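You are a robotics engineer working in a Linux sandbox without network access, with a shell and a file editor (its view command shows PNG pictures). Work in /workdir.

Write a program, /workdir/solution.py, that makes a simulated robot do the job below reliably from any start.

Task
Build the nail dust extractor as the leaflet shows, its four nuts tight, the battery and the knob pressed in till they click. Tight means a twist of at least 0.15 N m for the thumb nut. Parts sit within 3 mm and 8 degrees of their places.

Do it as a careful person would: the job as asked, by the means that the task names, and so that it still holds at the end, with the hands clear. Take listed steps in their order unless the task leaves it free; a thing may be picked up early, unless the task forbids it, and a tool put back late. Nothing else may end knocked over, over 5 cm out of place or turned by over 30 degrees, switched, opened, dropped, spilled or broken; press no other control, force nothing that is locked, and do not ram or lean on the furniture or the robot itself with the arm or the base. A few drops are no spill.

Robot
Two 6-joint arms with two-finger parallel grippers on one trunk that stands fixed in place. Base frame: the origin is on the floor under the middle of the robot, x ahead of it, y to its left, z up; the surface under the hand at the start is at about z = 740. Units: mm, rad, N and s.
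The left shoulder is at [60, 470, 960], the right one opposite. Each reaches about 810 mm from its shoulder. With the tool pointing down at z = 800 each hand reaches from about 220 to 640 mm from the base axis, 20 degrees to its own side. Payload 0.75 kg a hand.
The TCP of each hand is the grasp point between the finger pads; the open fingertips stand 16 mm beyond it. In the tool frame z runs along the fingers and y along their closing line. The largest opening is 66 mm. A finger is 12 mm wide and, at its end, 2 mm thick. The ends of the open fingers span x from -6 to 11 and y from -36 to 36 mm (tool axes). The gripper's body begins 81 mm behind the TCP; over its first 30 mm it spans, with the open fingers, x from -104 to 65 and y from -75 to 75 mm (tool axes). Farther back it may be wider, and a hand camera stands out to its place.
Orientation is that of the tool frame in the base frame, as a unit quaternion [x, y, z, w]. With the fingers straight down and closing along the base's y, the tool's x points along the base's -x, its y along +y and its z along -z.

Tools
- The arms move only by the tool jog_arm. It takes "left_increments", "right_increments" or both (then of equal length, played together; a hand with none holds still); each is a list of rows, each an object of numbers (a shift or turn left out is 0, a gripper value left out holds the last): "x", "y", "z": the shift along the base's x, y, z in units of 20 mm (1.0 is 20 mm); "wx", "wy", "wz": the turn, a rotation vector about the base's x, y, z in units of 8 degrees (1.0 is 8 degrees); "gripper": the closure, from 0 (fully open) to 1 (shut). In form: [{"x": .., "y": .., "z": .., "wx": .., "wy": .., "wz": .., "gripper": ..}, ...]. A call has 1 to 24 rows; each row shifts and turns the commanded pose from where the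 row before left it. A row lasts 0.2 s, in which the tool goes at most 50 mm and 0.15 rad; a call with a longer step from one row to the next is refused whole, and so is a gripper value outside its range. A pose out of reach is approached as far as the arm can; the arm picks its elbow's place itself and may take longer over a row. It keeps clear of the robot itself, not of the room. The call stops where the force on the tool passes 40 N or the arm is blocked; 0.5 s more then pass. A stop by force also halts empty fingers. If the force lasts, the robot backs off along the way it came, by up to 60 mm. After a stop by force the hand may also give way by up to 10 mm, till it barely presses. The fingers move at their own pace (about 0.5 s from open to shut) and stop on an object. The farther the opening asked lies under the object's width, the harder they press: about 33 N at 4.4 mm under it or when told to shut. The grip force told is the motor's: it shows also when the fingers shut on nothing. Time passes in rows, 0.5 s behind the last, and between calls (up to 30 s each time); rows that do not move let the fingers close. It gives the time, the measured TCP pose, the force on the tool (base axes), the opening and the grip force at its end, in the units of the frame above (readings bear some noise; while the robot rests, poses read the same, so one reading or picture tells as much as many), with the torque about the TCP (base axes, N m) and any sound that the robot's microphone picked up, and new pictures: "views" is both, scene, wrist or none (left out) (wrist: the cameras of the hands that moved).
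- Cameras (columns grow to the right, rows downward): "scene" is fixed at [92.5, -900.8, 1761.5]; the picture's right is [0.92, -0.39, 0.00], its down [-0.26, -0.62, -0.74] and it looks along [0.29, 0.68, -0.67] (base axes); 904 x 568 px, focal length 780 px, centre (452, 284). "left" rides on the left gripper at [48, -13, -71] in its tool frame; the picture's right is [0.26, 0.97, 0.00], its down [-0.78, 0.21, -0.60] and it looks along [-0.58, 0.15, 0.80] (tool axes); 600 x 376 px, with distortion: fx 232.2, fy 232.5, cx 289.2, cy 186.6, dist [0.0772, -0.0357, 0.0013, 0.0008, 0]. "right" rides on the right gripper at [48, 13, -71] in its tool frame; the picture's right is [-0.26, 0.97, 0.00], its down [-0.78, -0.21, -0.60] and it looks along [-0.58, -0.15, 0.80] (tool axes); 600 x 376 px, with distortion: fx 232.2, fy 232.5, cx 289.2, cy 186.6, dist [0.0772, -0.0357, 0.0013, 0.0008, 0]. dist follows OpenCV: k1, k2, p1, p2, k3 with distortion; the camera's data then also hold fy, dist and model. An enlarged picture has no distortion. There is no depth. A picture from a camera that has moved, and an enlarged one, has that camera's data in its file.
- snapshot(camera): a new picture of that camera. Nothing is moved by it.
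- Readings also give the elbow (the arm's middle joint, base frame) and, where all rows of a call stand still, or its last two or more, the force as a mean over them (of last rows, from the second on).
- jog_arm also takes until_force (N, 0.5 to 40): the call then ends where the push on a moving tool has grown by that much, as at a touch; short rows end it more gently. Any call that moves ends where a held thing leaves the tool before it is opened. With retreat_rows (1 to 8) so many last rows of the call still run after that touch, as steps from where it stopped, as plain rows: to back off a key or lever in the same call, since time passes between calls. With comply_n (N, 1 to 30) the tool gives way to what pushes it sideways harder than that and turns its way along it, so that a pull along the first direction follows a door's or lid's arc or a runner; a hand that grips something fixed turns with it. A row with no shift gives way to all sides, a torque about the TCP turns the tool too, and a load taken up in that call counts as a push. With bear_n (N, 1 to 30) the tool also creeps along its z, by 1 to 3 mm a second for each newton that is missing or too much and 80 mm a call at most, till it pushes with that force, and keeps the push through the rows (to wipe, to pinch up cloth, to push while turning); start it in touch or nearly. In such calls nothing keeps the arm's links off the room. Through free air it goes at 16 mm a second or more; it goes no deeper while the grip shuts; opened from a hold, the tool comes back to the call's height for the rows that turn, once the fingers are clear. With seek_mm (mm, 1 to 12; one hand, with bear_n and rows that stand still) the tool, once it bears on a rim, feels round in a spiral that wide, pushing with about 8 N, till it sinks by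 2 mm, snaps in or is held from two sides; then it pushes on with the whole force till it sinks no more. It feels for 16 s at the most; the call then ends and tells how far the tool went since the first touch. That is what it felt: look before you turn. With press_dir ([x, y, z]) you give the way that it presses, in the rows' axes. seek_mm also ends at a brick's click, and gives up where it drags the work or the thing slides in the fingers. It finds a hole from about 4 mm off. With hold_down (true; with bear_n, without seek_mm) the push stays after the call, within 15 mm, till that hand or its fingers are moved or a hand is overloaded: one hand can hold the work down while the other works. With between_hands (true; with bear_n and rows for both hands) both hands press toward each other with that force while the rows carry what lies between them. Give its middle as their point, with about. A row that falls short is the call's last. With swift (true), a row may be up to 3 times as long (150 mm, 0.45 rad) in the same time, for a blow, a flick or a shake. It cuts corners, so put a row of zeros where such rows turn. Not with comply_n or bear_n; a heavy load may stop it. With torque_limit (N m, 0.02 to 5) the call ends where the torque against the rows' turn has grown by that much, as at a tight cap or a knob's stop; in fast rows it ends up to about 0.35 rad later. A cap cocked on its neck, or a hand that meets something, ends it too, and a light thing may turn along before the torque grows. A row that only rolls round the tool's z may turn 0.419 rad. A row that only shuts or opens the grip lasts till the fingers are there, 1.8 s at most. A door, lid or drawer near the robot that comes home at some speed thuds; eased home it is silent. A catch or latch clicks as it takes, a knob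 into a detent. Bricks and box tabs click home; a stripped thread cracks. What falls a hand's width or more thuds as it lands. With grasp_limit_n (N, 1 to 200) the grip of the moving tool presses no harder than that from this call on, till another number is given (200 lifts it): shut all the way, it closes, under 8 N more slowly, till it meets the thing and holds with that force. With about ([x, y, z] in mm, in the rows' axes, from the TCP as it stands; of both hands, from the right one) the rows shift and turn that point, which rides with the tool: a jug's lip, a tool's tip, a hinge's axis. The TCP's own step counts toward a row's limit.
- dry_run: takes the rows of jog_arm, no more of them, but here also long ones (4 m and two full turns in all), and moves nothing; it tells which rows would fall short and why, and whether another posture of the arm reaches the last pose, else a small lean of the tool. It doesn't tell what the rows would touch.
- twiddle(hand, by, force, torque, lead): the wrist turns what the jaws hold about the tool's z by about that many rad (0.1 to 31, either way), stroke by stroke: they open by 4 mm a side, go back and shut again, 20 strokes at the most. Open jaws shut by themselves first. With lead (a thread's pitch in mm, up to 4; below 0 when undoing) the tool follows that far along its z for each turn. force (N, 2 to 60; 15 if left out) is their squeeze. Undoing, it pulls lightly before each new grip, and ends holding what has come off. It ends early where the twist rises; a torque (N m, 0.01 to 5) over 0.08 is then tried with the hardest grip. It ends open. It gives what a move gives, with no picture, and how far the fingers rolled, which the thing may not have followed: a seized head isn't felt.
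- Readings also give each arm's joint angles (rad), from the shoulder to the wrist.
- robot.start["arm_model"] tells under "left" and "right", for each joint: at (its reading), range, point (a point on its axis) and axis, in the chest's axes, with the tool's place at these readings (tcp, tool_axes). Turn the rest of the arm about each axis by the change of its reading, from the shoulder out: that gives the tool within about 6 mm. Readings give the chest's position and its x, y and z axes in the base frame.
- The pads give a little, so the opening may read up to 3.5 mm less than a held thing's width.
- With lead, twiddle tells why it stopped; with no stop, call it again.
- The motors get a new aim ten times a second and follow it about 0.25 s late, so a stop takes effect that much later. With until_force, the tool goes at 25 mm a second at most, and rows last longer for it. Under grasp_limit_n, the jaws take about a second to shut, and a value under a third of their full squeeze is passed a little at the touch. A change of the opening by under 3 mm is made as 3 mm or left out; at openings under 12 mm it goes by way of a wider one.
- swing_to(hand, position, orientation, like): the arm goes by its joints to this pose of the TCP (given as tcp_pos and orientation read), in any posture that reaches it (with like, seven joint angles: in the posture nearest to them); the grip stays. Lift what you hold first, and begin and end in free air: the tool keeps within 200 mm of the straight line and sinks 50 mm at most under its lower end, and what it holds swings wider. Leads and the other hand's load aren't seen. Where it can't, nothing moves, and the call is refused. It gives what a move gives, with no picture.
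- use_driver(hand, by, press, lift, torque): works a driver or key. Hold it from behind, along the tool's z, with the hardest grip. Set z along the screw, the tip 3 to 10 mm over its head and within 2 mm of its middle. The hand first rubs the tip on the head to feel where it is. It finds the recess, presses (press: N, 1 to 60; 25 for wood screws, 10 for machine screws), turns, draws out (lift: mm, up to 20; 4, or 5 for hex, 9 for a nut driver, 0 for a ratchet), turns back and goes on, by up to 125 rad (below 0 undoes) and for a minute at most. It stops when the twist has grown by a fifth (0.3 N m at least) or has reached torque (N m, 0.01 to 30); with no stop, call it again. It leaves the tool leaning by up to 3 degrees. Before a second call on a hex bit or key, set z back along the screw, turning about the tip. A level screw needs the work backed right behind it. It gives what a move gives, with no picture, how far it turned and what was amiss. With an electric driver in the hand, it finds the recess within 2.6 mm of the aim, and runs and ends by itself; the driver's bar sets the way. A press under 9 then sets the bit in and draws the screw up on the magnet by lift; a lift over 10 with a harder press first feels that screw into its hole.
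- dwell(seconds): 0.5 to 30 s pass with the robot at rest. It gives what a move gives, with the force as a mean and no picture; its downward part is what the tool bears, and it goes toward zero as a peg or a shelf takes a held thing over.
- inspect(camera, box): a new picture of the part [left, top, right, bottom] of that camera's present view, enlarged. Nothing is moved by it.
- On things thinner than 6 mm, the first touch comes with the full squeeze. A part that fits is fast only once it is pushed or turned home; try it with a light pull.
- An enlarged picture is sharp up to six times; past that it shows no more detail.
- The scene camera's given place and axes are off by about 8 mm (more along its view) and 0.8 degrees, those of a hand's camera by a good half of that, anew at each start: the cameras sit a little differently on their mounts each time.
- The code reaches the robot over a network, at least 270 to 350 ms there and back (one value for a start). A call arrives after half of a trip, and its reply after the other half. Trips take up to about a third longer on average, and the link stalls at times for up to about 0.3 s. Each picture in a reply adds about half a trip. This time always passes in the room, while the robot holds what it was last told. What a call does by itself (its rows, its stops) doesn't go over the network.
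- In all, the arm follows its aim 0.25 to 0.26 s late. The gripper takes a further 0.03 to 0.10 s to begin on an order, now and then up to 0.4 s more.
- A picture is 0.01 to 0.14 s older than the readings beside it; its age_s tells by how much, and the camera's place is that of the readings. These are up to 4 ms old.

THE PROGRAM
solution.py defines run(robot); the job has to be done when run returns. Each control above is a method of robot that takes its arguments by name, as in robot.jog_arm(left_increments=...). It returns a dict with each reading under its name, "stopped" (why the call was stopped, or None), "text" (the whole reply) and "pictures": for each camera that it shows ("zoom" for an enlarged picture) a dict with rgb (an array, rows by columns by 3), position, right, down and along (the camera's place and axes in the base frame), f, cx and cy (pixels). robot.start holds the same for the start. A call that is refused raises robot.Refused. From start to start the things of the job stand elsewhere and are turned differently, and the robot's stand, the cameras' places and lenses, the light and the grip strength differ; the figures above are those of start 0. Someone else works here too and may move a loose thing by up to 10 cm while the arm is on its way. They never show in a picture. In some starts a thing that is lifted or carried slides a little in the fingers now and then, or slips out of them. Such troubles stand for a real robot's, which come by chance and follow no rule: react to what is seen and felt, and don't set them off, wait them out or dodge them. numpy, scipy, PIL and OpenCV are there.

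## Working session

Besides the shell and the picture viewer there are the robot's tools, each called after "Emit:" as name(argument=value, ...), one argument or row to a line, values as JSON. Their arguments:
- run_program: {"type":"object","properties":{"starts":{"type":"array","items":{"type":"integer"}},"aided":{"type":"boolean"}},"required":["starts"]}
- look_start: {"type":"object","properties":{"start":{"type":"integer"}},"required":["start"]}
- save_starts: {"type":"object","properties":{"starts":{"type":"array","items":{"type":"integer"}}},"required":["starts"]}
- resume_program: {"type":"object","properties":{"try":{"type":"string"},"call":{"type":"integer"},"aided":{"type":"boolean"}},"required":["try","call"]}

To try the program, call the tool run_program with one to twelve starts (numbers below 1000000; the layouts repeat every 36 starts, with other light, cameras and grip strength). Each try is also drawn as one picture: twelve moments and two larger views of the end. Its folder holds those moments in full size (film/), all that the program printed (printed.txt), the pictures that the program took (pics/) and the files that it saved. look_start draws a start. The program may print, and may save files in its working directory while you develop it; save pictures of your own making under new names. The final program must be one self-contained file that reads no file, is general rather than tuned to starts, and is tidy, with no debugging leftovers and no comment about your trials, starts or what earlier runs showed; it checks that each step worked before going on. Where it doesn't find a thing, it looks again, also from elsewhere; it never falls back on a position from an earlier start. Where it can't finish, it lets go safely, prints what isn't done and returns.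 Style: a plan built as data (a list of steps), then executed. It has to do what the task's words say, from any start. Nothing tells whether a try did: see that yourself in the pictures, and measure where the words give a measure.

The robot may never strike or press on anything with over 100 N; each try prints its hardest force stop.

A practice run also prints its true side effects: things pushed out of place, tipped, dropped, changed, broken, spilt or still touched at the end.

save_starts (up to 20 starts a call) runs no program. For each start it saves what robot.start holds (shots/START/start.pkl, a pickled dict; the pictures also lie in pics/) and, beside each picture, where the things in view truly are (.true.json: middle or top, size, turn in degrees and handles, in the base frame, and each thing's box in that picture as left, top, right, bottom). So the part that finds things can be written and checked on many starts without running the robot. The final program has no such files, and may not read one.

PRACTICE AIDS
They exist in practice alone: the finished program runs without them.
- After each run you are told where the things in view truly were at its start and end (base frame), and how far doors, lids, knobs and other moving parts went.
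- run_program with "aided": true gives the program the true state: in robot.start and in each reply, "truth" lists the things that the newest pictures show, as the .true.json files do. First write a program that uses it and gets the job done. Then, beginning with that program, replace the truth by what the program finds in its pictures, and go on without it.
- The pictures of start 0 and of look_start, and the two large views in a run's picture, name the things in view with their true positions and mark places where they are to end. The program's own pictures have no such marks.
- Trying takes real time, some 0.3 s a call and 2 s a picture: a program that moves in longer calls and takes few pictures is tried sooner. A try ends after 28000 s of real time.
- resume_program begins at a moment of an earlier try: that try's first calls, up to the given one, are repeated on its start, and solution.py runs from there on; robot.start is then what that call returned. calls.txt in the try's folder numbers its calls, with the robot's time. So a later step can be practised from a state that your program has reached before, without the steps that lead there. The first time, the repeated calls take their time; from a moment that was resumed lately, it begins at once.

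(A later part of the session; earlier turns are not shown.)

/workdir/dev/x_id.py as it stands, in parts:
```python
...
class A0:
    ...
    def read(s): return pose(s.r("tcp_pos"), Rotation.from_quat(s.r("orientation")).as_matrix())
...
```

```bash
cd /workdir && cat src/c_vision.py src/d_parts.py
```

```text
# ---------------------------------------------------------------- pictures

LIGHT = np.array([1, 1, 1]) / 3
BLUE, TEAL, GREEN = np.array([-0.7, 0, 0.7]), np.array([-0.9, 0.45, 0.45]), np.array([-0.5, 1, -0.5])
RED, YELLOW = np.array([1.6, -0.8, -0.8]), np.array([0.9, 0.9, -1.8])


def camera_pose(picture):
    axes = np.column_stack([picture["right"], picture["down"], picture["along"]])
    return pose(picture["position"], Rotation.from_matrix(axes).as_matrix())


class View:
    """A picture with the place that it was taken from, and the solids that stand in its way."""

    def __init__(self, picture, place):
        self.rgb, self.pose = picture["rgb"], place
        self.height, self.width = self.rgb.shape[:2]
        self.focal = np.array([picture["f"], picture.get("fy", picture["f"])])
        self.centre = np.array([picture["cx"], picture["cy"]]) - 0.5
        self.lens = np.array(picture["dist"], float) if "dist" in picture else None
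        self.tone = np.log(self.rgb.astype(np.float32) + 12)
        self.tool, self.angles, self.covers = None, None, []

    @property
    def eye(self):
        return self.pose[:3, 3]

    def depth(self, points):
        return (points - self.eye) @ self.pose[:3, 2]

    def project(self, points):
        local = (points - self.eye) @ self.pose[:3, :3]
        ray = local[..., :2] / np.maximum(local[..., 2:], 1)
        if self.lens is not None:
            k1, k2, p1, p2 = self.lens[:4]
            x, y = ray[..., 0], ray[..., 1]
            r = np.minimum(x * x + y * y, 2.2)
            gain = 1 + k1 * r + k2 * r * r
            ray = np.stack([x * gain + 2 * p1 * x * y + p2 * (r + 2 * x * x),
                            y * gain + p1 * (r + 2 * y * y) + 2 * p2 * x * y], -1)
        return ray * self.focal + self.centre

    def rays(self, pixels):
        ray = (np.reshape(pixels, (-1, 1, 2)) - self.centre) / self.focal
        if self.lens is not None:
            ray = cv2.undistortPoints(ray, np.eye(3), self.lens)
        return np.c_[ray.reshape(-1, 2), np.ones(len(ray))] @ self.pose[:3, :3].T

    def on_level(self, pixels, z):
        rays = self.rays(pixels)
        return self.eye + rays * ((z - self.eye[2]) / np.minimum(rays[:, 2:], -1e-3))

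    def sample(self, image, pixels):
        pixels = pixels.astype(np.float32)
        return cv2.remap(image, pixels[..., 0], pixels[..., 1], cv2.INTER_LINEAR, borderMode=cv2.BORDER_REPLICATE)

    def frames(self, pixels):
        x, y = pixels[..., 0], pixels[..., 1]
        return (x > 2) & (x < self.width - 3) & (y > 2) & (y < self.height - 3)

    def shows(self, points):
        """Which points lie in the picture with nothing in front of them."""
        shown = self.frames(self.project(points)) & (self.depth(points) > 20)
        for solid, place, grown in self.covers:
            back = inverse(place)
            shown &= ~solid.hides(carry(back, points), carry(back, self.eye), grown)
        return shown

    def table_mask(self):
        """Which pixels show the table, or what stands on it."""
        pixels = np.stack(np.meshgrid(np.arange(3, self.width, 4), np.arange(3, self.height, 4)), -1)
        shown = self.shows(self.on_level(pixels, TABLE + 20)).reshape(pixels.shape[:2]).astype(np.uint8)
        return cv2.resize(shown, (self.width, self.height), interpolation=cv2.INTER_NEAREST)

    def edge_maps(self, slack):
        """For each of eight directions, how strong an edge runs within slack pixels."""
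        tone = cv2.GaussianBlur(self.tone, (0, 0), 0.9)
        dx, dy = cv2.Sobel(tone, cv2.CV_32F, 1, 0) / 4, cv2.Sobel(tone, cv2.CV_32F, 0, 1) / 4
        steps = np.array([contrast(dx * x + dy * y) for x, y, _ in compass(16)[:8].astype(np.float32)])
        steps *= steps > 0.9 * steps.max(0)
        disc = cv2.getStructuringElement(cv2.MORPH_ELLIPSE, (2 * slack + 1,) * 2)
        return np.array([cv2.GaussianBlur(cv2.dilate(s * s / (s * s + 0.005), disc), (0, 0), slack * 0.7) for s in steps])


def contrast(step):
    """Size of a step in log colour, with a change of hue counted more than one of brightness."""
    grey = step.mean(-1)
    return np.sqrt(grey ** 2 + 2 * ((step - grey[..., None]) ** 2).sum(-1))


def edge_rows(points, along, towards=(0, 0, 0), tint=(0, 0, 0)):
    """Edge points with their direction, one of their sides, and the tint that this side has more of (if known)."""
    return np.hstack([np.broadcast_to(column, (len(points), 3)) for column in (points, along, towards, tint)])


class Shape:
    """The edges of a part in its own frame, and its solids."""

    def __init__(self, step):
        self.step = step
        self.edges = self.near_edges = np.zeros((0, 12))
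        self.solids, self.drums, self.blocks = [], [], []

    def points_between(self, a, b):
        a, b = np.array(a, float), np.array(b, float)
        count = max(2, int(np.linalg.norm(b - a) / self.step))
        return a + (np.arange(count)[:, None] + 0.5) / count * (b - a), unit(b - a)

    def line(self, a, b, *side):
        self.edges = np.vstack([self.edges, edge_rows(*self.points_between(a, b), *side)])

    def rectangle(self, xs, ys, z, tint=(0, 0, 0), corner=0.0):
        """The inside has more of the tint."""
        for x, inwards in zip(xs, (1, -1)):
            self.line((x, ys[0] + corner, z), (x, ys[1] - corner, z), (inwards, 0, 0), tint)
        for y, inwards in zip(ys, (1, -1)):
            self.line((xs[0] + corner, y, z), (xs[1] - corner, y, z), (0, inwards, 0), tint)

    def rim(self, x, y, z, radius, tint):
        out = compass(max(12, int(2 * np.pi * radius / self.step)))
        return edge_rows([x, y, z] + radius * out, np.cross(UP, out), -out, tint)

    def circle(self, x, y, z, radius, tint=(0, 0, 0)):
        self.edges = np.vstack([self.edges, self.rim(x, y, z, radius, tint)])

    def lips(self, *rectangle):
        """The inner edges of a rim, which are sharp only where one looks over the rim."""
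        count = len(self.edges)
        self.rectangle(*rectangle)
        self.edges, self.near_edges = self.edges[:count], self.edges[count:]

    def drum(self, x, y, radius, heights, tint=None):
        """An upright cylinder; without a tint, only its flanks count as edges."""
        self.drums.append((x, y, radius, heights, tint))
        self.solids.append(Solid([[x, y, z] + radius * out for z in np.subtract(heights, (0, 0.5)) for out in compass(12)]))

    def block(self, half_x, half_y, heights, rounding, corner, tint):
        """A box whose level edges and upright corners are rounded."""
        half = np.array([half_x, half_y, (heights[1] - heights[0]) / 2])
        self.blocks.append((np.mean(heights) * UP, half, (rounding, rounding, corner), tint))
        self.solids.append(box((-half_x, half_x), (-half_y, half_y), np.subtract(heights, (0, 0.5))))

    def drum_outline(self, eye, x, y, radius, heights, tint):
        away = np.r_[eye[:2] - [x, y], 0]
        ratio = radius / (np.linalg.norm(away) + 1e-9)
        for side in (1, -1) if ratio < 0.7 else ():
            out = unit(away) * ratio + side * np.cross(UP, unit(away)) * np.sqrt(1 - ratio ** 2)
            ends = [[x, y, z] + radius * out for z in heights]
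            yield edge_rows(*self.points_between(*ends), -out, (0, 0, 0) if tint is None else tint)
        for z, outwards in zip(heights, (-1, 1)) if tint is not None else ():
            rows = self.rim(x, y, z, radius, tint)
            flank_seen = ((eye - rows[:, :3]) * rows[:, 6:9]).sum(1) < 0
            yield rows[flank_seen != ((eye[2] - z) * outwards > 0)]

    def block_outline(self, eye, middle, half, roundings, tint):
        for axis, others in enumerate(([1, 2], [0, 2], [0, 1])):
            along, rounding = np.eye(3)[axis], roundings[axis]
            length = half[axis] - roundings[2 if axis < 2 else 0]
            for signs in itertools.product((1, -1), repeat=2):
                corner = np.zeros(3)
                corner[others] = (half[others] - rounding) * signs
                sight = (eye - middle - corner) * (1 - along)
                out = unit(np.cross(along, sight))
                out = out * np.sign(out @ corner) + sight * rounding / (sight @ sight)
                if (out[others] * signs > 0).all():
                    ends = [middle + corner + rounding * out + end * length * along for end in (-1, 1)]
                    yield edge_rows(*self.points_between(*ends), -out, tint)

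    def visible(self, eye):
        """The edge rows that can be seen from the eye."""
        near = self.near_edges[((eye - self.near_edges[:, :3]) * self.near_edges[:, 6:9]).sum(1) < 0.05 * eye[2]]
        edges = np.vstack([self.edges, near, *(rows for drum in self.drums for rows in self.drum_outline(eye, *drum))])
        for solid in self.solids:
            edges = edges[~solid.hides(edges[:, :3], eye, -0.3)]
        return np.vstack([edges, *(rows for block in self.blocks for rows in self.block_outline(eye, *block))])


def edge_pixels(view, shape, place):
    """Points, pixels, normals and tint steps of a shape's edges that the view shows."""
    edges = shape.visible(carry(inverse(place), view.eye))
    edges = edges[view.shows(carry(place, edges[:, :3]))]
    points = carry(place, edges[:, :3])
    pixels = view.project(points)
    along = view.project(points + 0.3 * edges[:, 3:6] @ place[:3, :3].T) - pixels
    normals = along[:, ::-1] * [-1, 1] / (np.linalg.norm(along, axis=1)[:, None] + 1e-9)
    towards = view.project(points + 0.3 * edges[:, 6:9] @ place[:3, :3].T) - pixels
    return points, pixels, normals, edges[:, 9:] * np.sign((towards * normals).sum(1))[:, None]


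def edge_candidates(view, pixels, normals, tints, reach, stride):
    """Offsets and weights of the picture's edges along each normal."""
    offsets = np.arange(-reach - 2, reach + 3) * stride
    across = pixels[:, None] + normals[:, None] * offsets[None, :, None]
    along = (normals[:, ::-1] * [1, -1])[:, None]
    profile = sum(view.sample(view.tone, across + k * along) for k in (-3, -1.5, 0, 1.5, 3)) / 5
    step = profile[:, 2:] - profile[:, :-2]
    size = np.where(tints.any(1)[:, None], (step * tints[:, None]).sum(2), contrast(step))
    before, here, after = size[:, :-2], size[:, 1:-1], size[:, 2:]
    peak = (here > before) & (here >= after) & (here > 0) & view.frames(across[:, 2:-2])
    fraction = 0.5 * (before - after) / np.minimum(before - 2 * here + after, -1e-9)
    return offsets[2:-2] + peak * fraction * stride, peak * (here ** 2 / (here ** 2 + 0.06 ** 2)) ** 1.5


class Fit:
    """A shape's pose as its edges in some views tell it, given a guess and that guess's covariance."""
    WIDE, NEAR, FINE = (9, 7, 5, 3.5, 2.5, 1.7, 1.2, 1), (4, 3, 2, 1.4, 1), (2, 1.4, 1)

    def __init__(self, views, shape, guess, covariance, blurs=NEAR, start=None, stride=1.0):
        self.pose = guess if start is None else start
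        pivot = guess[:3, 3]
        self.support, self.count, self.information = 0.0, 0, np.zeros((6, 6))
        prior = np.linalg.inv(covariance)
        for blur in np.multiply(blurs, stride):
            slopes, offsets, weights = [], [], []
            for view in views:
                points, pixels, normals, tints = edge_pixels(view, shape, self.pose)
                if len(points):
                    push = np.stack([((view.project(points + 0.05 * axis) - pixels) * normals).sum(1) / 0.05
                                     for axis in np.eye(3)], 1)
                    slopes.append(np.c_[push, np.cross(points - pivot, push)])
                    found = edge_candidates(view, pixels, normals, tints, int(2.5 * blur / stride) + 2, stride)
                    offsets.append(found[0])
                    weights.append(found[1])
            if not slopes:
                self.support, self.count = 0.0, 0
                break
            slopes, offsets, weights = np.vstack(slopes), np.vstack(offsets), np.vstack(weights)
            so_far, twist = twist_between(guess, self.pose, pivot), np.zeros(6)
            for _ in range(4):
                likely = weights * np.exp(-0.5 * ((offsets - (slopes @ twist)[:, None]) / blur) ** 2)
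                total = likely.sum(1)
                trust = 0.3 * total / (total + 0.15) / blur ** 2
                aim = (likely * offsets).sum(1) / (total + 1e-9)
                self.information = slopes.T @ (slopes * trust[:, None])
                twist = np.linalg.solve(self.information + prior, slopes.T @ (trust * aim) - prior @ so_far)
            self.pose = nudged(self.pose, twist, pivot)
            self.support, self.count = likely.max(1).sum(), len(likely)
        self.covariance = np.linalg.inv(self.information + prior)

    @property
    def quality(self):
        return self.support / (self.count + 5)


def search(views, shape, places, yaws, keep=5, slack=2, least=0.3):
    """The flat poses among these places and yaws at which the shape's edges best meet the pictures' edges."""
    scores, counts = np.zeros((2, len(yaws), len(places)))
    middle = places.mean(0)
    for view in views:
        maps, mask = view.edge_maps(slack), view.table_mask()
        for i, yaw in enumerate(yaws):
            edges = shape.visible(carry(inverse(flat(middle, yaw)), view.eye))
            edges = edges[::len(edges) // 150 + 1]
            turn = spin([0, 0, yaw])
            points = places[:, None] + edges[:, :3] @ turn.T
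            pixels = view.project(points)
            along = view.project(points + edges[:, 3:6] @ turn.T) - pixels
            bins = np.rint(np.arctan2(along[..., 0], -along[..., 1]) * 8 / np.pi).astype(int) % 8
            framed = view.frames(pixels)
            x, y = (np.rint(pixels) * framed[..., None]).astype(int).transpose(2, 0, 1)
            shown = framed * mask[y, x]
            scores[i] += (maps[bins, y, x] * shown).mean(1)
            counts[i] += shown.mean(1)
    scores /= counts + least
    best = []
    for _ in range(keep):
        i, j = np.unravel_index(scores.argmax(), scores.shape)
        best.append(flat(places[j], yaws[i]))
        scores[np.ix_(np.abs(wrapped(yaws - yaws[i])) < 0.15, np.linalg.norm(places - places[j], axis=1) < 10)] = -1
    return best


# ---------------------------------------------------------------- the parts (mm); each stands on its origin

WALL_TOP, FLOOR, DECK, POST_TOP = 77.7, 8.5, 46.1, 88.5
POSTS = [(52.5, 52.5), (52.5, -52.5), (-52.5, 52.5), (-52.5, -52.5)]


def housing_shape():
    """The origin is under the middle of the posts; x points to the back, y to the left."""
    s = Shape(4)
    s.rectangle((-81.9, 132.1), (-81.9, 81.9), WALL_TOP)
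    s.rectangle((-78.2, 78.2), (-78.2, 78.2), WALL_TOP, -LIGHT)
    s.rectangle((-78.2, 78.2), (-78.2, 78.2), FLOOR)
    s.rectangle((-81.9, 132.1), (-134.1, -81.9), DECK)
    s.rectangle((25.1, 93.8), (-125.2, -90.6), DECK, -LIGHT)
    s.rectangle((25.1, 93.8), (-125.2, -90.6), DECK - 24.4)
    s.line((-81.9, -134.1, 6), (132.1, -134.1, 6))
    s.line((-81.9, -134.1, 6), (-81.9, -81.9, 6))
    for y, top in ((-134.1, DECK), (-81.9, DECK), (81.9, WALL_TOP)):
        s.line((-81.9, y, 6), (-81.9, y, top))
    s.solids = [box(xs, ys, (0, top)) for xs, ys, top in (
        ((-82, -78), (-82, 82), WALL_TOP), ((78, 132), (-82, 82), WALL_TOP), ((-82, 132), (78, 82), WALL_TOP),
        ((-82, 132), (-82, -78), WALL_TOP), ((-82, 25), (-134, -80), DECK), ((94, 132), (-134, -80), DECK),
        ((-82, 132), (-134, -125.2), DECK), ((-82, 132), (-90.6, -80), DECK), ((-80, 80), (-80, 80), FLOOR))]
    for x, y in POSTS:
        s.drum(x, y, 2.35, (FLOOR + 3, POST_TOP - 2))
    for y in (50, -50):
        s.drum(105, y, 3.8, (WALL_TOP + 1, 86))
    s.drum(-42, -108, 2.85, (DECK + 1, 54))
    return s


def ring_shape(radius, tint):
    s = Shape(0.8)
    s.drum(0, 0, radius, (0.4, 9.6), tint)
    s.circle(0, 0, 9.2, 2.8, -LIGHT)
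    s.circle(0, 0, 10, 3.65)
    return s


def nut_shape():
    s = Shape(1.2)
    s.drum(0, 0, 10.8, (4, 13.8), RED)
    s.circle(0, 0, 14, 3.5, -LIGHT)
    s.circle(0, 0, 14, 10.6)
    return s


def knob_shape():
    s = Shape(1.2)
    s.drum(0, 0, 10.8, (0.4, 17), RED)
    s.circle(0, 0, 18, 10)
    return s


def fan_shape():
    s = Shape(3)
    s.block(60, 60, (0, 25), 0.1, 6, -LIGHT)
    s.rectangle((-60, 60), (-60, 60), 25, corner=7)
    s.circle(0, 0, 25, 55.7)
    s.circle(0, 0, 25.6, 14.1, LIGHT)
    for x, y in POSTS:
        s.circle(x, y, 24.3, 2.8, -LIGHT)
    return s


def frame_shape():
    """Its bar and its pockets run along x."""
    s = Shape(3)
    for side in (1, -1):
        s.line((side * 60, -44, 11.5), (side * 60, 44, 11.5))
        s.line((-40, side * 8.55, 11.5), (40, side * 8.55, 11.5), (0, -side, 0), LIGHT)
        s.line((-40, side * 45.4, 11.5), (40, side * 45.4, 11.5))
        for end in (1, -1):
            s.line((end * 41.5, side * 10, 11.5), (end * 41.5, side * 42, 11.5))
            s.line((end * 3, side * 12, 2), (end * 3, side * 40, 2), (-end, 0, 0), LIGHT)
            s.line((end * 36.1, side * 12, 2), (end * 36.1, side * 40, 2), (end, 0, 0), LIGHT)
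        s.solids += [box((side * 41.5, side * 60), (-60, 60), (0, 11.4)), box((-42, 42), (side * 45, side * 47), (0, 11.4))]
    s.solids.append(box((-42, 42), (-8.5, 8.5), (0, 11.4)))
    for x, y in POSTS:
        s.drum(x, y, 6, (13, 22.6))
        s.circle(x, y, 23, 5.9, LIGHT)
        s.circle(x, y, 22.6, 2.8, -LIGHT)
    return s


def cassette_shape():
    s = Shape(2)
    s.block(41, 18, (0, 20), 1, 1.5, TEAL)
    s.lips((-39.2, 39.2), (-16, 16), 20, -TEAL, 2)
    return s


def grille_shape():
    """Its slots run along x."""
    s = Shape(3)
    s.rectangle((-77.2, 77.2), (-77.2, 77.2), 1.3, corner=6)
    for y in range(-40, 41, 10):
        for xs in ((11.5, 60.6), (-60.6, -11.5)):
            s.rectangle(xs, (y - 2.3, y + 2.3), 1.3, -LIGHT, 1.3)
    for x, y in POSTS:
        s.circle(x, y, 1.3, 2.5, -LIGHT)
    s.drum(0, 0, 8, (1.5, 14.4), RED)
    s.solids.append(box((-77, 77), (-77, 77), (0, 1.3)))
    return s


def battery_shape():
    s = Shape(2)
    s.block(34, 17, (0, 40), 2, 2, -LIGHT)
    for x in (-7, 0, 7):
        s.rectangle((x - 2.1, x + 2.1), (-9.2, 9.2), 40.3, GREEN, 1)
    return s


def rest_shape():
    s = Shape(3)
    s.block(76, 23, (0, 15), 0.5, 8, RED)
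    s.block(75, 22, (15, 30), 6, 6, RED)
    return s
```

```bash
cd /workdir && cat src/e_calibration.py dev/x_close.py dev/ld.py dev/build.py
```

```text
# ---------------------------------------------------------------- calibration

class Calibration:
    """Finds each arm's joint offsets and camera mount from its views of things that lie flat and still."""
    ARM_DOUBT = np.r_[0.03, 0.03, 0.04, 0.06, 0.04, 0.05, [4.0] * 3, [0.005] * 3]

    def __init__(self, arms):
        self.arms = arms
        self.state = np.zeros(24)
        self.prior = self.state.copy()
        self.doubt = np.tile(self.ARM_DOUBT, 2)
        self.covariance = np.diag(self.doubt ** 2)
        self.marks, self.sightings = {}, []

    def add_mark(self, name, place):
        self.marks[name] = len(self.state)
        values = np.r_[place[:3, 3], yaw_of(place)]
        self.state, self.prior = np.r_[self.state, values], np.r_[self.prior, values]
        self.doubt = np.r_[self.doubt, 40, 40, 1.0, 0.2]
        self.solve(0)

    def mark(self, name, state=None):
        values = (self.state if state is None else state)[self.marks[name]:]
        return flat(values[:3], values[3])

    def seen_from(self, state, arm, angles, name):
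        """The pose of a mark in the camera's frame."""
        values = state[12 * self.arms.index(arm):]
        camera = arm.chain.forward(angles + values[:6]) @ arm.nominal_mount @ pose(values[6:9], spin(values[9:12]))
        return inverse(camera) @ self.mark(name, state)

    def miss(self, arm, angles, name, camera, place):
        """How far the model puts a mark from this place, and how that changes with the model."""
        def error(state):
            return twist_between(place, camera @ self.seen_from(state, arm, angles, name), place[:3, 3])
        now, slopes = error(self.state), np.zeros((6, len(self.state)))
        first = 12 * self.arms.index(arm)
        for i in [*range(first, first + 12), *range(self.marks[name], self.marks[name] + 4)]:
            slopes[:, i] = (error(self.state + 1e-5 * np.eye(len(self.state))[i]) - now) / 1e-5
        return now, slopes

    def expect(self, arm, view, name):
        """Where the view should show a mark, with the covariance of that."""
        place = self.mark(name)
        slopes = self.miss(arm, view.angles, name, view.pose, place)[1]
        return place, slopes @ self.covariance @ slopes.T + moved_spread(spread(1, 0.25), place[:3, 3] - view.eye)

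    def add(self, arm, view, name, fit):
        floor = moved_spread(spread(0.25, 0.06), fit.pose[:3, 3] - view.eye) + spread(0.15, 0.06)
        covariance = np.linalg.inv(fit.information + np.linalg.inv(spread(100, 30))) * 4 + floor
        self.sightings.append((arm, view.angles, name, view.pose, fit.pose, np.linalg.inv(covariance)))
        self.solve()

    def solve(self, rounds=3):
        self.misfits = []
        for i in range(rounds + 1):
            matrix, vector = np.diag(self.doubt ** -2.0), (self.prior - self.state) / self.doubt ** 2
            self.misfits = []
            for *sighting, weight in self.sightings:
                error, slopes = self.miss(*sighting)
                self.misfits.append(error @ weight @ error)
                weight = weight / (1 + (i > 0) * self.misfits[-1] / 20)
                matrix, vector = matrix + slopes.T @ weight @ slopes, vector - slopes.T @ weight @ error
            self.covariance = np.linalg.inv(matrix)
            if rounds:
                self.state = self.state + self.covariance @ vector
        for arm, values in zip(self.arms, self.state[:24].reshape(2, 12)):
            arm.offsets, arm.mount = values[:6].copy(), pose(values[6:9], spin(values[9:]))
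import pickle,time
np.set_printoptions(suppress=True,precision=1,linewidth=200)
SIGHT=unit([-0.30,0.0,1.0])
def aim(arm,target,dist,yaw,lean,roll=0):
    t=hand_pose((0,0,0),yaw,lean)@pose(axes=spin([roll,0,0]))
    return shifted(t,target-carry(t,arm.nominal_mount[:3,3]+dist*SIGHT))
def travel(arm,goal,z=930):
    t=arm.tool; q0=arm.angles(); 
    if t[2,3]<z-5:
        try: arm.slide(raised(t,z-t[2,3]),35)
        except Trouble: arm.slide(raised(t,(z-t[2,3])/2),35)
    q0=arm.angles(); hi=raised(goal,max(0,z-goal[2,3])); q1=arm.posture(hi)
    if q1 is None: hi=raised(goal,max(0,z-goal[2,3])/2); q1=arm.posture(hi)
    if q1 is None: hi=goal; q1=arm.posture(hi)
    n=int(max(np.abs(q1-q0)/[.07,.07,.12,.12,.12,.12]))+1
    s=arm.play([q0+(q1-q0)*(i+1)/n for i in range(n)])
    if hi[2,3]>goal[2,3]: s=s or arm.slide(goal)
    if s: print('STOP',s)
def park(arm):
    travel(arm,hand_pose((330,arm.chain.shoulder[1]*1.05,1020)))
def zoom(arm,pts,view=None,margin=12):
    cam=arm.tool@arm.nominal_mount@arm.mount
    p=dict(arm.robot.start['pictures'][arm.side]); v=View(p,cam); u=v.project(np.array(pts,float))
    lo,hi=np.clip(u.min(0)-margin,0,[600,376]),np.clip(u.max(0)+margin,0,[600,376])
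    return arm.look([*lo,*hi])
def calibrate(robot):
    L,R=arms=[Arm(robot,'left'),Arm(robot,'right')]; H=housing_shape(); cal=Calibration(arms)
    for a in arms: a.anchor()
    park(R); travel(L,hand_pose((350,100,1040)))
    v=L.look()
    c=search([v],H,grid([470,80,740],130,200,8),np.radians(np.arange(-180,180,5.)),keep=8)
    b=max([Fit([v],H,g,moved_spread(spread(9,4),g[:3,3]-v.eye)+spread([10,10,1],[.1,.1,4]),Fit.NEAR) for g in c],key=lambda f:f.quality*min(1,f.count/300))
    cal.add_mark('housing',flat([*b.pose[:2,3],TABLE],yaw_of(b.pose))); cal.add(L,v,'housing',b)
    rng=np.random.default_rng(0)
    for a in arms:
        mid=carry(cal.mark('housing'),[20,-30,50]); rad=heading(mid-a.chain.shoulder); C=[]
        for _ in range(600):
            d=rng.uniform(200,420); t=aim(a,mid,d,rad+rng.uniform(-2,2),rng.uniform(-.4,.7),rng.uniform(-.5,.5))
            if t[2,3]<900 or t[0,3]>mid[0]+30 or carry(t,[-120,0,-100])[0]>mid[0]+150 or carry(t,[-120,0,-100])[2]<900: continue
            q=a.posture(t)
            if q is None or abs(q[3])>1: continue
            cam=t@a.nominal_mount; J=cal.miss(a,q,'housing',cam,cal.mark('housing'))[1]
            C.append((t,J,moved_spread(spread(.25,.06),mid-cam[:3,3])+spread(d*d/3e5,d/3000)))
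        P=cal.covariance.copy(); picks=[]
        for i in range(9):
            k=int(np.argmax([np.linalg.slogdet(J@P@J.T+N)[1]-np.linalg.slogdet(N)[1] for t,J,N in C])); t,J,N=C.pop(k)
            P=P-P@J.T@np.linalg.solve(J@P@J.T+N,J@P); picks.append(t)
        while picks:
            k=int(np.argmin([np.abs(a.posture(t)-a.angles()).max() for t in picks])); t=picks.pop(k)
            travel(a,t,0); v=a.look(); g,cov=cal.expect(a,v,'housing')
            starts=[g]+[nudged(g,rng.multivariate_normal(np.zeros(6),cov),g[:3,3]) for _ in range(25 if np.trace(cov[:3,:3])>50 else 3)]
            b=max([Fit([v],H,g,cov,Fit.NEAR,s) for s in starts],key=lambda f:f.quality*min(1,f.count/300))
            z=zoom(a,carry(b.pose,[[x,y,60] for x in(-82,132) for y in(-134,82)]))
            b=Fit([z,v],H,g,cov*25,Fit.FINE,b.pose)
            if b.quality>.45: cal.add(a,v,'housing',b)
            print(a.side,len(C),round(b.quality,2),b.count,twist_between(g,b.pose,g[:3,3])*[1,1,1,57,57,57],np.sqrt(np.diag(cov))*[1,1,1,57,57,57])
        park(a)
    print('misfit',np.array(cal.misfits)); print('state',cal.state[:24].reshape(2,12)*([1e3]*6+[1]*3+[1e3]*3),cal.state[24:]*[1,1,1,57.3]); print('sd',np.sqrt(np.diag(cal.covariance))[:24].reshape(2,12)*([1e3]*6+[1]*3+[1e3]*3))
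    return arms,cal
def keep(v): return dict(rgb=v.rgb,pose=v.pose,f=v.focal,c=v.centre,lens=v.lens)
def run(robot):
    truth=robot.start['truth']; arms,cal=calibrate(robot); L,R=arms; OUT=[]
    print('t',L.reply['time'],R.reply['time'],time.process_time())
    seen=set()
    todo=[(t['name'],np.array(t['centre'],float),max(t['size'])) for t in truth if t['name'] not in seen and not seen.add(t['name']) and 'housing' not in t['name']]
    gr=[t for t in todo if 'grille' in t[0]][0][1]
    todo.append(('battery',gr+[-50,-120,5],130))
    for name,c,size in todo:
        a=L if c[1]>60 else R; rad=heading(c-a.chain.shoulder)
        for yaw,lean,roll in ((0,-.28,0),(0,.5,0),(1.2,.1,.3),(-1.2,.1,-.3),(0,.15,0)):
            t=aim(a,c,170+size*.9,rad+yaw,lean,roll)
            if a.posture(t) is None or t[2,3]<835 or carry(t,[-120,0,-100])[0]>730: continue
            travel(a,t,900); a.settle(t,1,3,2)
            z=zoom(a,[c+np.array([x,y,z])*size for x in(-.55,.55) for y in (-.55,.55) for z in (-.1,.1)],margin=4); OUT.append((name,c,keep(z)))
        park(a)
    sc=robot.snapshot(camera='scene')['pictures']['scene']; sv=View(sc,camera_pose(sc)); OUT.append(('scene',None,keep(sv)))
    for k,yaw in enumerate((0,np.pi/2)):
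        p=np.array([330,-250,1000.]); t=hand_pose(p,heading(p-sv.eye)+yaw); travel(R,t); R.open_to(20); R.settle(t)
        u=sv.project(p+[0,0,70]); w=140*sv.focal[0]/sv.depth(p)
        z=robot.inspect(camera='scene',box=[int(x) for x in (u[0]-w,u[1]-w*.8,u[0]+w,u[1]+w*.8)])['pictures']['zoom']; OUT.append(('hand',R.tool,keep(View(z,camera_pose(z)))))
    for a in arms:
        travel(a,hand_pose((400,a.chain.shoulder[1]*.6,950),0,.3))
        for g in (66,40,20,0):
            a.open_to(g); v=a.look(); OUT.append(('finger',(a.side,a.gap,a.tool),keep(v))); v=a.look([170,80,430,240]); OUT.append(('fingerz',(a.side,a.gap,a.tool),keep(v)))
    # motion accuracy
    a=L; rng=np.random.default_rng(1)
    for base in (hand_pose((470,130,880),-.7),hand_pose((350,350,860),-.4),hand_pose((520,50,880),-.7,.3)):
        travel(a,base); 
        for i in range(4):
            g=shifted(base,rng.normal(size=3)*[3,3,5]); t0=a.reply['time']; a.slide(g); e0=twist_between(a.tool,g,g[:3,3])*[1,1,1,57,57,57]; ok=a.settle(g)
            print('settle',e0,ok,twist_between(a.tool,g,g[:3,3])*[1,1,1,57,57,57],round(a.reply['time']-t0,1),a.lead*1000 if i==3 else '')
        for i in range(6):
            g=raised(g,-4); a.play(a.postures_along([raised(g,2),g]),0); print('  down',twist_between(a.tool,g,g[:3,3])*[1,1,1,57,57,57],np.array(a.reading('ft_force')))
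    pickle.dump((truth,cal.state,OUT),open('close.pkl','wb'))
import pickle,cv2,numpy as np,sys,glob
for f in sorted(glob.glob('/workdir/src/*.py')): exec(compile(open(f).read(),f,'exec'))
sys.path.insert(0,'/workdir/dev')
from plot import grid as tile, plot
np.set_printoptions(suppress=True,precision=2,linewidth=200)
def toview(d):
    p=dict(rgb=d['rgb'],f=d['f'][0],fy=d['f'][1],cx=d['c'][0]+.5,cy=d['c'][1]+.5)
    if d['lens'] is not None: p['dist']=d['lens']
    v=View(p,d['pose']); v.tool=d.get('tool')
    if v.tool is not None: v.covers=[(solid, v.tool @ pose([0, side * d['gap'] / 2, 0]), 1.0) for side in (1, -1) for solid in FINGERS[side]]
    return v
def rect(v,P,hx,hy,s=4,step=10,gamma=1):
    x,y=np.meshgrid(np.arange(-hx,hx,1/s),np.arange(hy,-hy,-1/s))
    u=v.project(carry(P,np.stack([x,y,0*x],-1))).astype(np.float32)
    im=cv2.remap(v.rgb,u[...,0],u[...,1],cv2.INTER_CUBIC)[...,::-1].copy()
    im=(255*(im/255.)**gamma).astype(np.uint8)
    for a in range(-int(hx//step)*step,int(hx)+1,step):
        for b in range(-int(hy//step)*step,int(hy)+1,step):
            cv2.circle(im,(int((a+hx)*s),int((hy-b)*s)),1 if a or b else 3,(0,0,255),-1)
    return im
def draw(v,shape,P,k=1,gamma=1,text=''):
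    im=cv2.resize(v.rgb[...,::-1],None,fx=k,fy=k,interpolation=cv2.INTER_CUBIC if k>=1 else cv2.INTER_AREA)
    im=(255*(im/255.)**gamma).astype(np.uint8)
    if shape is not None:
      pts,u,n,l=edge_pixels(v,shape,P)
      for p in u: cv2.circle(im,(int((p[0]+.5)*k*16-8),int((p[1]+.5)*k*16-8)),12,(0,0,255),-1,cv2.LINE_AA,4)
    cv2.putText(im,text,(3,14),0,.45,(0,255,255),1)
    return im
def load(st): 
    truth,state,OUT=pickle.load(open(f'/workdir/runs/008_start{st}/close.pkl','rb'))
    return truth,state,OUT
import sys,glob
s=''.join(open(f).read() for f in sorted(glob.glob('/workdir/src/*.py')))
for f in sys.argv[1:]: s+='\n\n'+open(f'/workdir/dev/{f}.py').read()
compile(s,'solution.py','exec'); open('/workdir/solution.py','w').write(s)
```

View /workdir/start0/pics/000_scene.png

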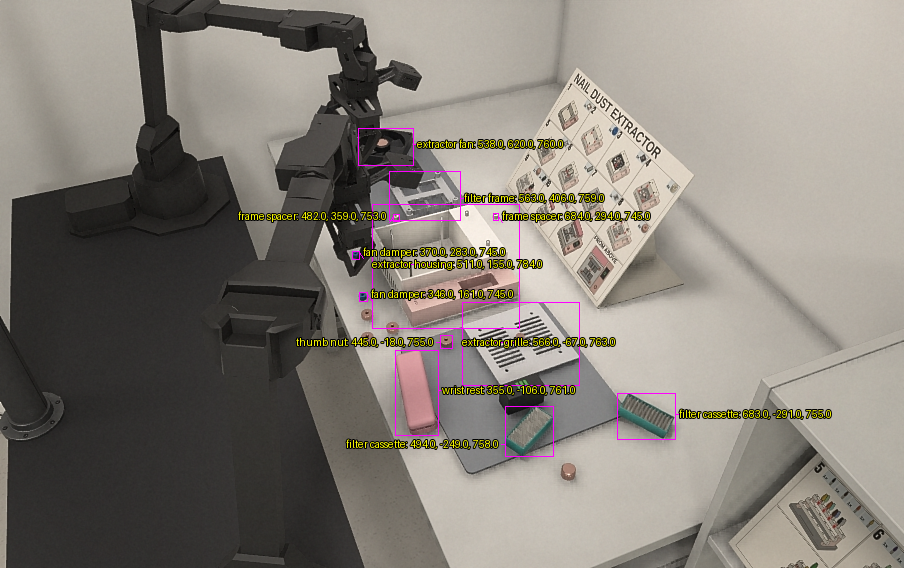

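```bash
cd /workdir && cat dev/m6.py; ls out out/* runs; ls runs/008_start13 | head -30; cat shots/13/*.true.json 2>/dev/null | head -50; ls shots/13 shots/13/pics
```

```text
exec(open('/workdir/dev/ld.py').read())
import inspect as I
def pfit(sets,make,fixed=(),blurs=(3,2,1.5,1,1),stride=1):
    params={k:v.default for k,v in I.signature(make).parameters.items()}; names=[k for k in params if k not in fixed]; n=len(names)
    nv=sum(len(V) for V,P in sets); sh=np.zeros((nv,3)); Ps=[P for V,P in sets]; N=n+6*len(sets)+3*nv
    for blur in blurs:
        blur*=stride; S=make(**params); dS=[make(**{**params,k:params[k]+1e-3}) for k in names]; A=[];O=[];W=[];iv=0
        for i,(V,_) in enumerate(sets):
          for v in V:
            P=shifted(Ps[i],sh[iv]); pts,u,nr,ti=edge_pixels(v,S,P)
            push=np.stack([((v.project(pts+.05*a)-u)*nr).sum(1)/.05 for a in np.eye(3)],1); J=np.zeros((len(pts),N))
            J[:,n+6*i:n+6*i+6]=np.c_[push,np.cross(pts-P[:3,3],push)]; o=n+6*len(sets)+3*iv; J[:,o:o+3]=push; iv+=1
            for k,d in enumerate(dS):
                p2=edge_pixels(v,d,P)[0]
                if len(p2)==len(pts): J[:,k]=((p2-pts)*push).sum(1)/1e-3
            o,w=edge_candidates(v,u,nr,ti,int(2.5*blur/stride)+2,stride); A.append(J);O.append(o);W.append(w)
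        A,O,W=np.vstack(A),np.vstack(O),np.vstack(W)
        pr=np.diag(1/np.r_[[1.]*n,[5,5,2,.03,.03,.1]*len(sets),[.3]*3*nv]**2); x=np.zeros(N); x0=np.r_[np.zeros(N-3*nv),sh.ravel()]
        for _ in range(4):
            l=W*np.exp(-.5*((O-(A@x)[:,None])/blur)**2); t=l.sum(1); tr=.3*t/(t+.15)/blur**2; aim=(l*O).sum(1)/(t+1e-9)
            H=A.T@(A*tr[:,None])+pr; x=np.linalg.solve(H,A.T@(tr*aim)-pr@x0)
        Ps=[nudged(P,x[n+6*i:n+6*i+6],P[:3,3]) for i,P in enumerate(Ps)]; sh+=x[N-3*nv:].reshape(-1,3)
        for k,d in zip(names,x): params[k]+=d
    sd=np.sqrt(np.diag(np.linalg.inv(H)))[:n]
    print(make.__name__,'q %.2f'%l.max(1).mean(),[('%.1f'%np.degrees(tilt_of(P)),P[2,3].round(1)) for P in Ps],' '.join('%s=%.2f(%.2f)'%(k,params[k],s) for k,s in zip(names,sd)),'shifts',np.abs(sh).max().round(2))
    return make(**params),Ps
def cassette(l=41.1,w=18.1,h=20.1,ro=1,li=39.1,wi=16.1,zi=19.9,z0=0):
    s=Shape(2); s.block(l,w,(z0,h),ro,1.6,TEAL); s.lips((-li,li),(-wi,wi),zi,-TEAL,2); return s
def rest(l=76,w=23,b=15,c=8.1,l2=75.1,w2=22.1,ro=6.1,z0=0,h=30):
    s=Shape(3); s.block(l,w,(z0,b),.5,c,RED); s.block(l2,w2,(15,h),ro,ro,RED); return s
def damper(r=7.45,z0=.4,z1=9.6,hole=2.8,hz=9.2,cs=3.65):
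    s=Shape(.8); s.drum(0,0,r,(z0,z1),BLUE); s.circle(0,0,hz,hole,-LIGHT); s.circle(0,0,10,cs); return s
def spacer(r=6,z0=.4,z1=9.6,hole=2.8,hz=9.2,cs=3.65):
    s=Shape(.8); s.drum(0,0,r,(z0,z1),YELLOW); s.circle(0,0,hz,hole,-LIGHT); s.circle(0,0,10,cs); return s
def nut(r=10.8,z0=4,z1=13.8,hole=3.5,r2=10.6):
    s=Shape(1.2); s.drum(0,0,r,(z0,z1),RED); s.circle(0,0,14,hole,-LIGHT); s.circle(0,0,14,r2); return s
def battery(l=34.1,w=17.1,ro=2,z0=0,h=40,bp=7,bt=2.1,bw=9.3,lz=40.3):
    s=Shape(2); s.block(l,w,(z0,h),ro,ro,-LIGHT)
    for x in (-bp,0,bp): s.rectangle((x-bt,x+bt),(-bw,bw),lz,GREEN,1)
    return s
if __name__=='__main__':
  ims=[]
  for name,mk,dy,fixed in (('filter cassette',cassette,90,('h',)),('wrist rest',rest,0,('h','b')),('fan damper',damper,0,()),('frame spacer',spacer,0,()),('thumb nut',nut,0,()),('battery',battery,0,('h',))):
    sets=[]
    for st in (4,13):
        truth,state,OUT=load(st); V=[toview(o[2]) for o in OUT if o[0]==name]
        if name=='battery':
            if st==13: continue
            P0=flat([440,-293.6,748]); small=False
        else:
            t=[t for t in truth if t['name']==name][0]; P0=flat([*t['centre'][:2],t['centre'][2]-t['size'][2]/2],np.radians(t['yaw']+dy)); P0=shifted(P0,{4:[-1,-4,0],13:[0,0,0]}[st]); small=max(t['size'])<30
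        sets.append((V,Fit(V,mk(),P0,spread([4,4,2],.1 if small else [6,6,3]),Fit.WIDE,stride=3 if small else 1.5).pose))
    S,Ps=pfit(sets,mk,fixed,(4,3,2,2,1.5,1.5,1,1),2 if small else 1)
    for v in sets[0][0][:2]: ims.append(draw(v,S,Fit([v],S,Ps[0],spread(1,.3),Fit.FINE).pose,.75))
    for (V,_),P in zip(sets,Ps):
        print('   ',[twist_between(P,Fit([v],S,P,spread(4,.1 if small else 5),Fit.NEAR,stride=1.5 if small else 1).pose,P[:3,3]).__mul__([1,1,1,57,57,57]).round(1).tolist()[:5] for v in V])
  tile(ims,4,'out/m1.png')
out/S.pkl
out/all0.png
out/all1.png
out/all2.png
out/c1.pkl
out/c2.pkl
out/lay.png
out/leaflet.png
out/log.txt
out/m.png
out/m1.png
out/m14.png
out/m2.png
out/m3.png
out/m4.png
out/s14.png
out/s2.png
out/s4.png

out:
S.pkl
all0.png
all1.png
all2.png
c1.pkl
c2.pkl
close
lay.png
leaflet.png
log.txt
m.png
m1.png
m14.png
m2.png
m3.png
m4.png
s14.png
s2.png
s4.png

out/close:
s13_00_fan_damper.png
s13_01_fan_damper.png
s13_02_fan_damper.png
s13_03_fan_damper.png
s13_04_frame_spacer.png
s13_05_frame_spacer.png
s13_06_frame_spacer.png
s13_07_frame_spacer.png
s13_08_extractor_fan.png
s13_09_extractor_fan.png
s13_10_extractor_fan.png
s13_11_extractor_fan.png
s13_12_extractor_fan.png
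s13_13_filter_frame.png
s13_14_filter_frame.png
s13_15_filter_frame.png
s13_16_filter_frame.png
s13_17_filter_frame.png
s13_18_filter_cassette.png
s13_19_filter_cassette.png
s13_20_filter_cassette.png
s13_21_filter_cassette.png
s13_22_filter_cassette.png
s13_23_extractor_grille.png
s13_24_extractor_grille.png
s13_25_extractor_grille.png
s13_26_extractor_grille.png
s13_27_wrist_rest.png
s13_28_wrist_rest.png
s13_29_wrist_rest.png
s13_30_wrist_rest.png
s13_31_wrist_rest.png
s13_32_thumb_nut.png
s13_33_thumb_nut.png
s13_34_thumb_nut.png
s13_35_thumb_nut.png
s13_36_battery.png
s13_37_battery.png
s13_38_battery.png
s13_39_battery.png
s13_40_scene.png
s13_41_hand.png
s13_42_hand.png
s13_43_finger.png
s13_44_fingerz.png
s13_45_finger.png
s13_46_fingerz.png
s13_47_finger.png
s13_48_fingerz.png
s13_49_finger.png
s13_50_fingerz.png
s13_51_finger.png
s13_52_fingerz.png
s13_53_finger.png
s13_54_fingerz.png
s13_55_finger.png
s13_56_fingerz.png
s13_57_finger.png
s13_58_fingerz.png
s4_00_fan_damper.png
s4_01_fan_damper.png
s4_02_fan_damper.png
s4_03_fan_damper.png
s4_04_frame_spacer.png
s4_05_frame_spacer.png
s4_06_frame_spacer.png
s4_07_frame_spacer.png
s4_08_extractor_fan.png
s4_09_extractor_fan.png
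s4_10_extractor_fan.png
s4_11_extractor_fan.png
s4_12_extractor_fan.png
s4_13_filter_frame.png
s4_14_filter_frame.png
s4_15_filter_frame.png
s4_16_filter_frame.png
s4_17_filter_cassette.png
s4_18_filter_cassette.png
s4_19_filter_cassette.png
s4_20_filter_cassette.png
s4_21_extractor_grille.png
s4_22_extractor_grille.png
s4_23_extractor_grille.png
s4_24_extractor_grille.png
s4_25_wrist_rest.png
s4_26_wrist_rest.png
s4_27_wrist_rest.png
s4_28_wrist_rest.png
s4_29_wrist_rest.png
s4_30_thumb_nut.png
s4_31_thumb_nut.png
s4_32_thumb_nut.png
s4_33_thumb_nut.png
s4_34_battery.png
s4_35_battery.png
s4_36_battery.png
s4_37_battery.png
s4_38_battery.png
s4_39_scene.png
s4_40_hand.png
s4_41_hand.png
s4_42_finger.png
s4_43_fingerz.png
s4_44_finger.png
s4_45_fingerz.png
s4_46_finger.png
s4_47_fingerz.png
s4_48_finger.png
s4_49_fingerz.png
s4_50_finger.png
s4_51_fingerz.png
s4_52_finger.png
s4_53_fingerz.png
s4_54_finger.png
s4_55_fingerz.png
s4_56_finger.png
s4_57_fingerz.png
s9_00_fan_damper.png
s9_01_fan_damper.png
s9_02_fan_damper.png
s9_03_fan_damper.png
s9_04_frame_spacer.png
s9_05_frame_spacer.png
s9_06_frame_spacer.png
s9_07_frame_spacer.png
s9_08_extractor_fan.png
s9_09_extractor_fan.png
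s9_10_extractor_fan.png
s9_11_extractor_fan.png
s9_12_extractor_fan.png
s9_13_filter_frame.png
s9_14_filter_frame.png
s9_15_filter_frame.png
s9_16_filter_frame.png
s9_17_filter_frame.png
s9_18_filter_cassette.png
s9_19_filter_cassette.png
s9_20_filter_cassette.png
s9_21_extractor_grille.png
s9_22_extractor_grille.png
s9_23_extractor_grille.png
s9_24_extractor_grille.png
s9_25_wrist_rest.png
s9_26_wrist_rest.png
s9_27_wrist_rest.png
s9_28_wrist_rest.png
s9_29_wrist_rest.png
s9_30_thumb_nut.png
s9_31_thumb_nut.png
s9_32_thumb_nut.png
s9_33_thumb_nut.png
s9_34_battery.png
s9_35_battery.png
s9_36_battery.png
s9_37_battery.png
s9_38_battery.png
s9_39_scene.png
s9_40_hand.png
s9_41_hand.png
s9_42_finger.png
s9_43_fingerz.png
s9_44_finger.png
s9_45_fingerz.png
s9_46_finger.png
s9_47_fingerz.png
s9_48_finger.png
s9_49_fingerz.png
s9_50_finger.png
s9_51_fingerz.png
s9_52_finger.png
s9_53_fingerz.png
s9_54_finger.png
s9_55_fingerz.png
s9_56_finger.png
s9_57_fingerz.png

runs:
003_start0
004_start0
005_start0
005_start1
006_start0
007_start14
007_start2
007_start4
008_start13
008_start4
008_start9
009_start13
009_start9
calls.txt
close.pkl
film
film.png
pics
printed.txt
solution.py
shots/13:
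pics
start.pkl

shots/13/pics:
000_left.json
000_left.png
000_left.true.json
000_right.json
000_right.png
000_right.true.json
000_scene.json
000_scene.png
000_scene.true.json
```

```bash
cd /workdir && cat dev/mont.py dev/plot.py && python dev/mont.py 2>&1 | head -3; python - <<'E'
exec(open('/workdir/dev/ld.py').read())
import glob
fs=['s13_00_fan_damper','s13_05_frame_spacer','s13_09_extractor_fan','s13_14_filter_frame','s13_19_filter_cassette','s13_24_extractor_grille','s13_28_wrist_rest','s13_33_thumb_nut','s4_35_battery','s13_41_hand','s13_42_hand','s13_45_finger']
ims=[cv2.imread(f'out/close/{f}.png') for f in fs]
ims=[cv2.resize(i,(460,int(i.shape[0]*460/i.shape[1]))) for i in ims]
tile(ims,4,'out/m1.png')
E
```

```text
import sys,cv2,numpy as np
# mont.py out cols scale files...
out,cols,sc=sys.argv[1],int(sys.argv[2]),float(sys.argv[3])
ims=[]
for f in sys.argv[4:]:
    im=cv2.imread(f); im=cv2.resize(im,None,fx=sc,fy=sc,interpolation=cv2.INTER_AREA if sc<1 else cv2.INTER_CUBIC)
    cv2.putText(im,f.split('/')[-1][:-4],(3,14),0,.5,(0,255,255),1); ims.append(im)
h=max(i.shape[0] for i in ims); w=max(i.shape[1] for i in ims)
rows=(len(ims)+cols-1)//cols
M=np.zeros((rows*h,cols*w,3),np.uint8)
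for k,i in enumerate(ims): M[k//cols*h:k//cols*h+i.shape[0],k%cols*w:k%cols*w+i.shape[1]]=i
cv2.imwrite(out,M)
import cv2,numpy as np
COL=[(200,0,0),(0,0,220),(0,150,0),(0,150,200),(150,0,150),(150,150,0),(0,0,0),(120,120,120)]
def plot(series,title='',w=400,h=260,line=True):
    im=np.full((h,w,3),255,np.uint8)
    X=np.concatenate([np.asarray(s[0],float) for s in series]);Y=np.concatenate([np.asarray(s[1],float) for s in series])
    x0,x1,y0,y1=X.min(),X.max()+1e-9,Y.min(),Y.max()+1e-9
    f=lambda x,y:(int(40+(x-x0)/(x1-x0)*(w-50)),int(h-20-(y-y0)/(y1-y0)*(h-40)))
    if y0<0<y1: cv2.line(im,f(x0,0),f(x1,0),(200,200,200))
    if x0<0<x1: cv2.line(im,f(0,y0),f(0,y1),(200,200,200))
    for k,s in enumerate(series):
        P=[f(x,y) for x,y in zip(s[0],s[1])]
        for i,p in enumerate(P):
            cv2.circle(im,p,2,COL[k%8],-1)
            if i and line: cv2.line(im,P[i-1],p,COL[k%8])
    for t,p in ((f'{y1:.3g}',(0,24)),(f'{y0:.3g}',(0,h-20)),(f'{x0:.3g}',(35,h-5)),(f'{x1:.3g}',(w-45,h-5)),(title,(60,12))): cv2.putText(im,t,p,0,.4,(0,0,0))
    return im
def grid(ims,cols,fn=None):
    h=max(i.shape[0] for i in ims); w=max(i.shape[1] for i in ims)
    M=np.zeros(((len(ims)+cols-1)//cols*h,cols*w,3),np.uint8)
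    for k,i in enumerate(ims): M[k//cols*h:k//cols*h+i.shape[0],k%cols*w:k%cols*w+i.shape[1]]=i
    if fn: cv2.imwrite(fn,M)
    return M
Traceback (most recent call last):
  File "/workdir/dev/mont.py", line 3, in <module>
    out,cols,sc=sys.argv[1],int(sys.argv[2]),float(sys.argv[3])
```

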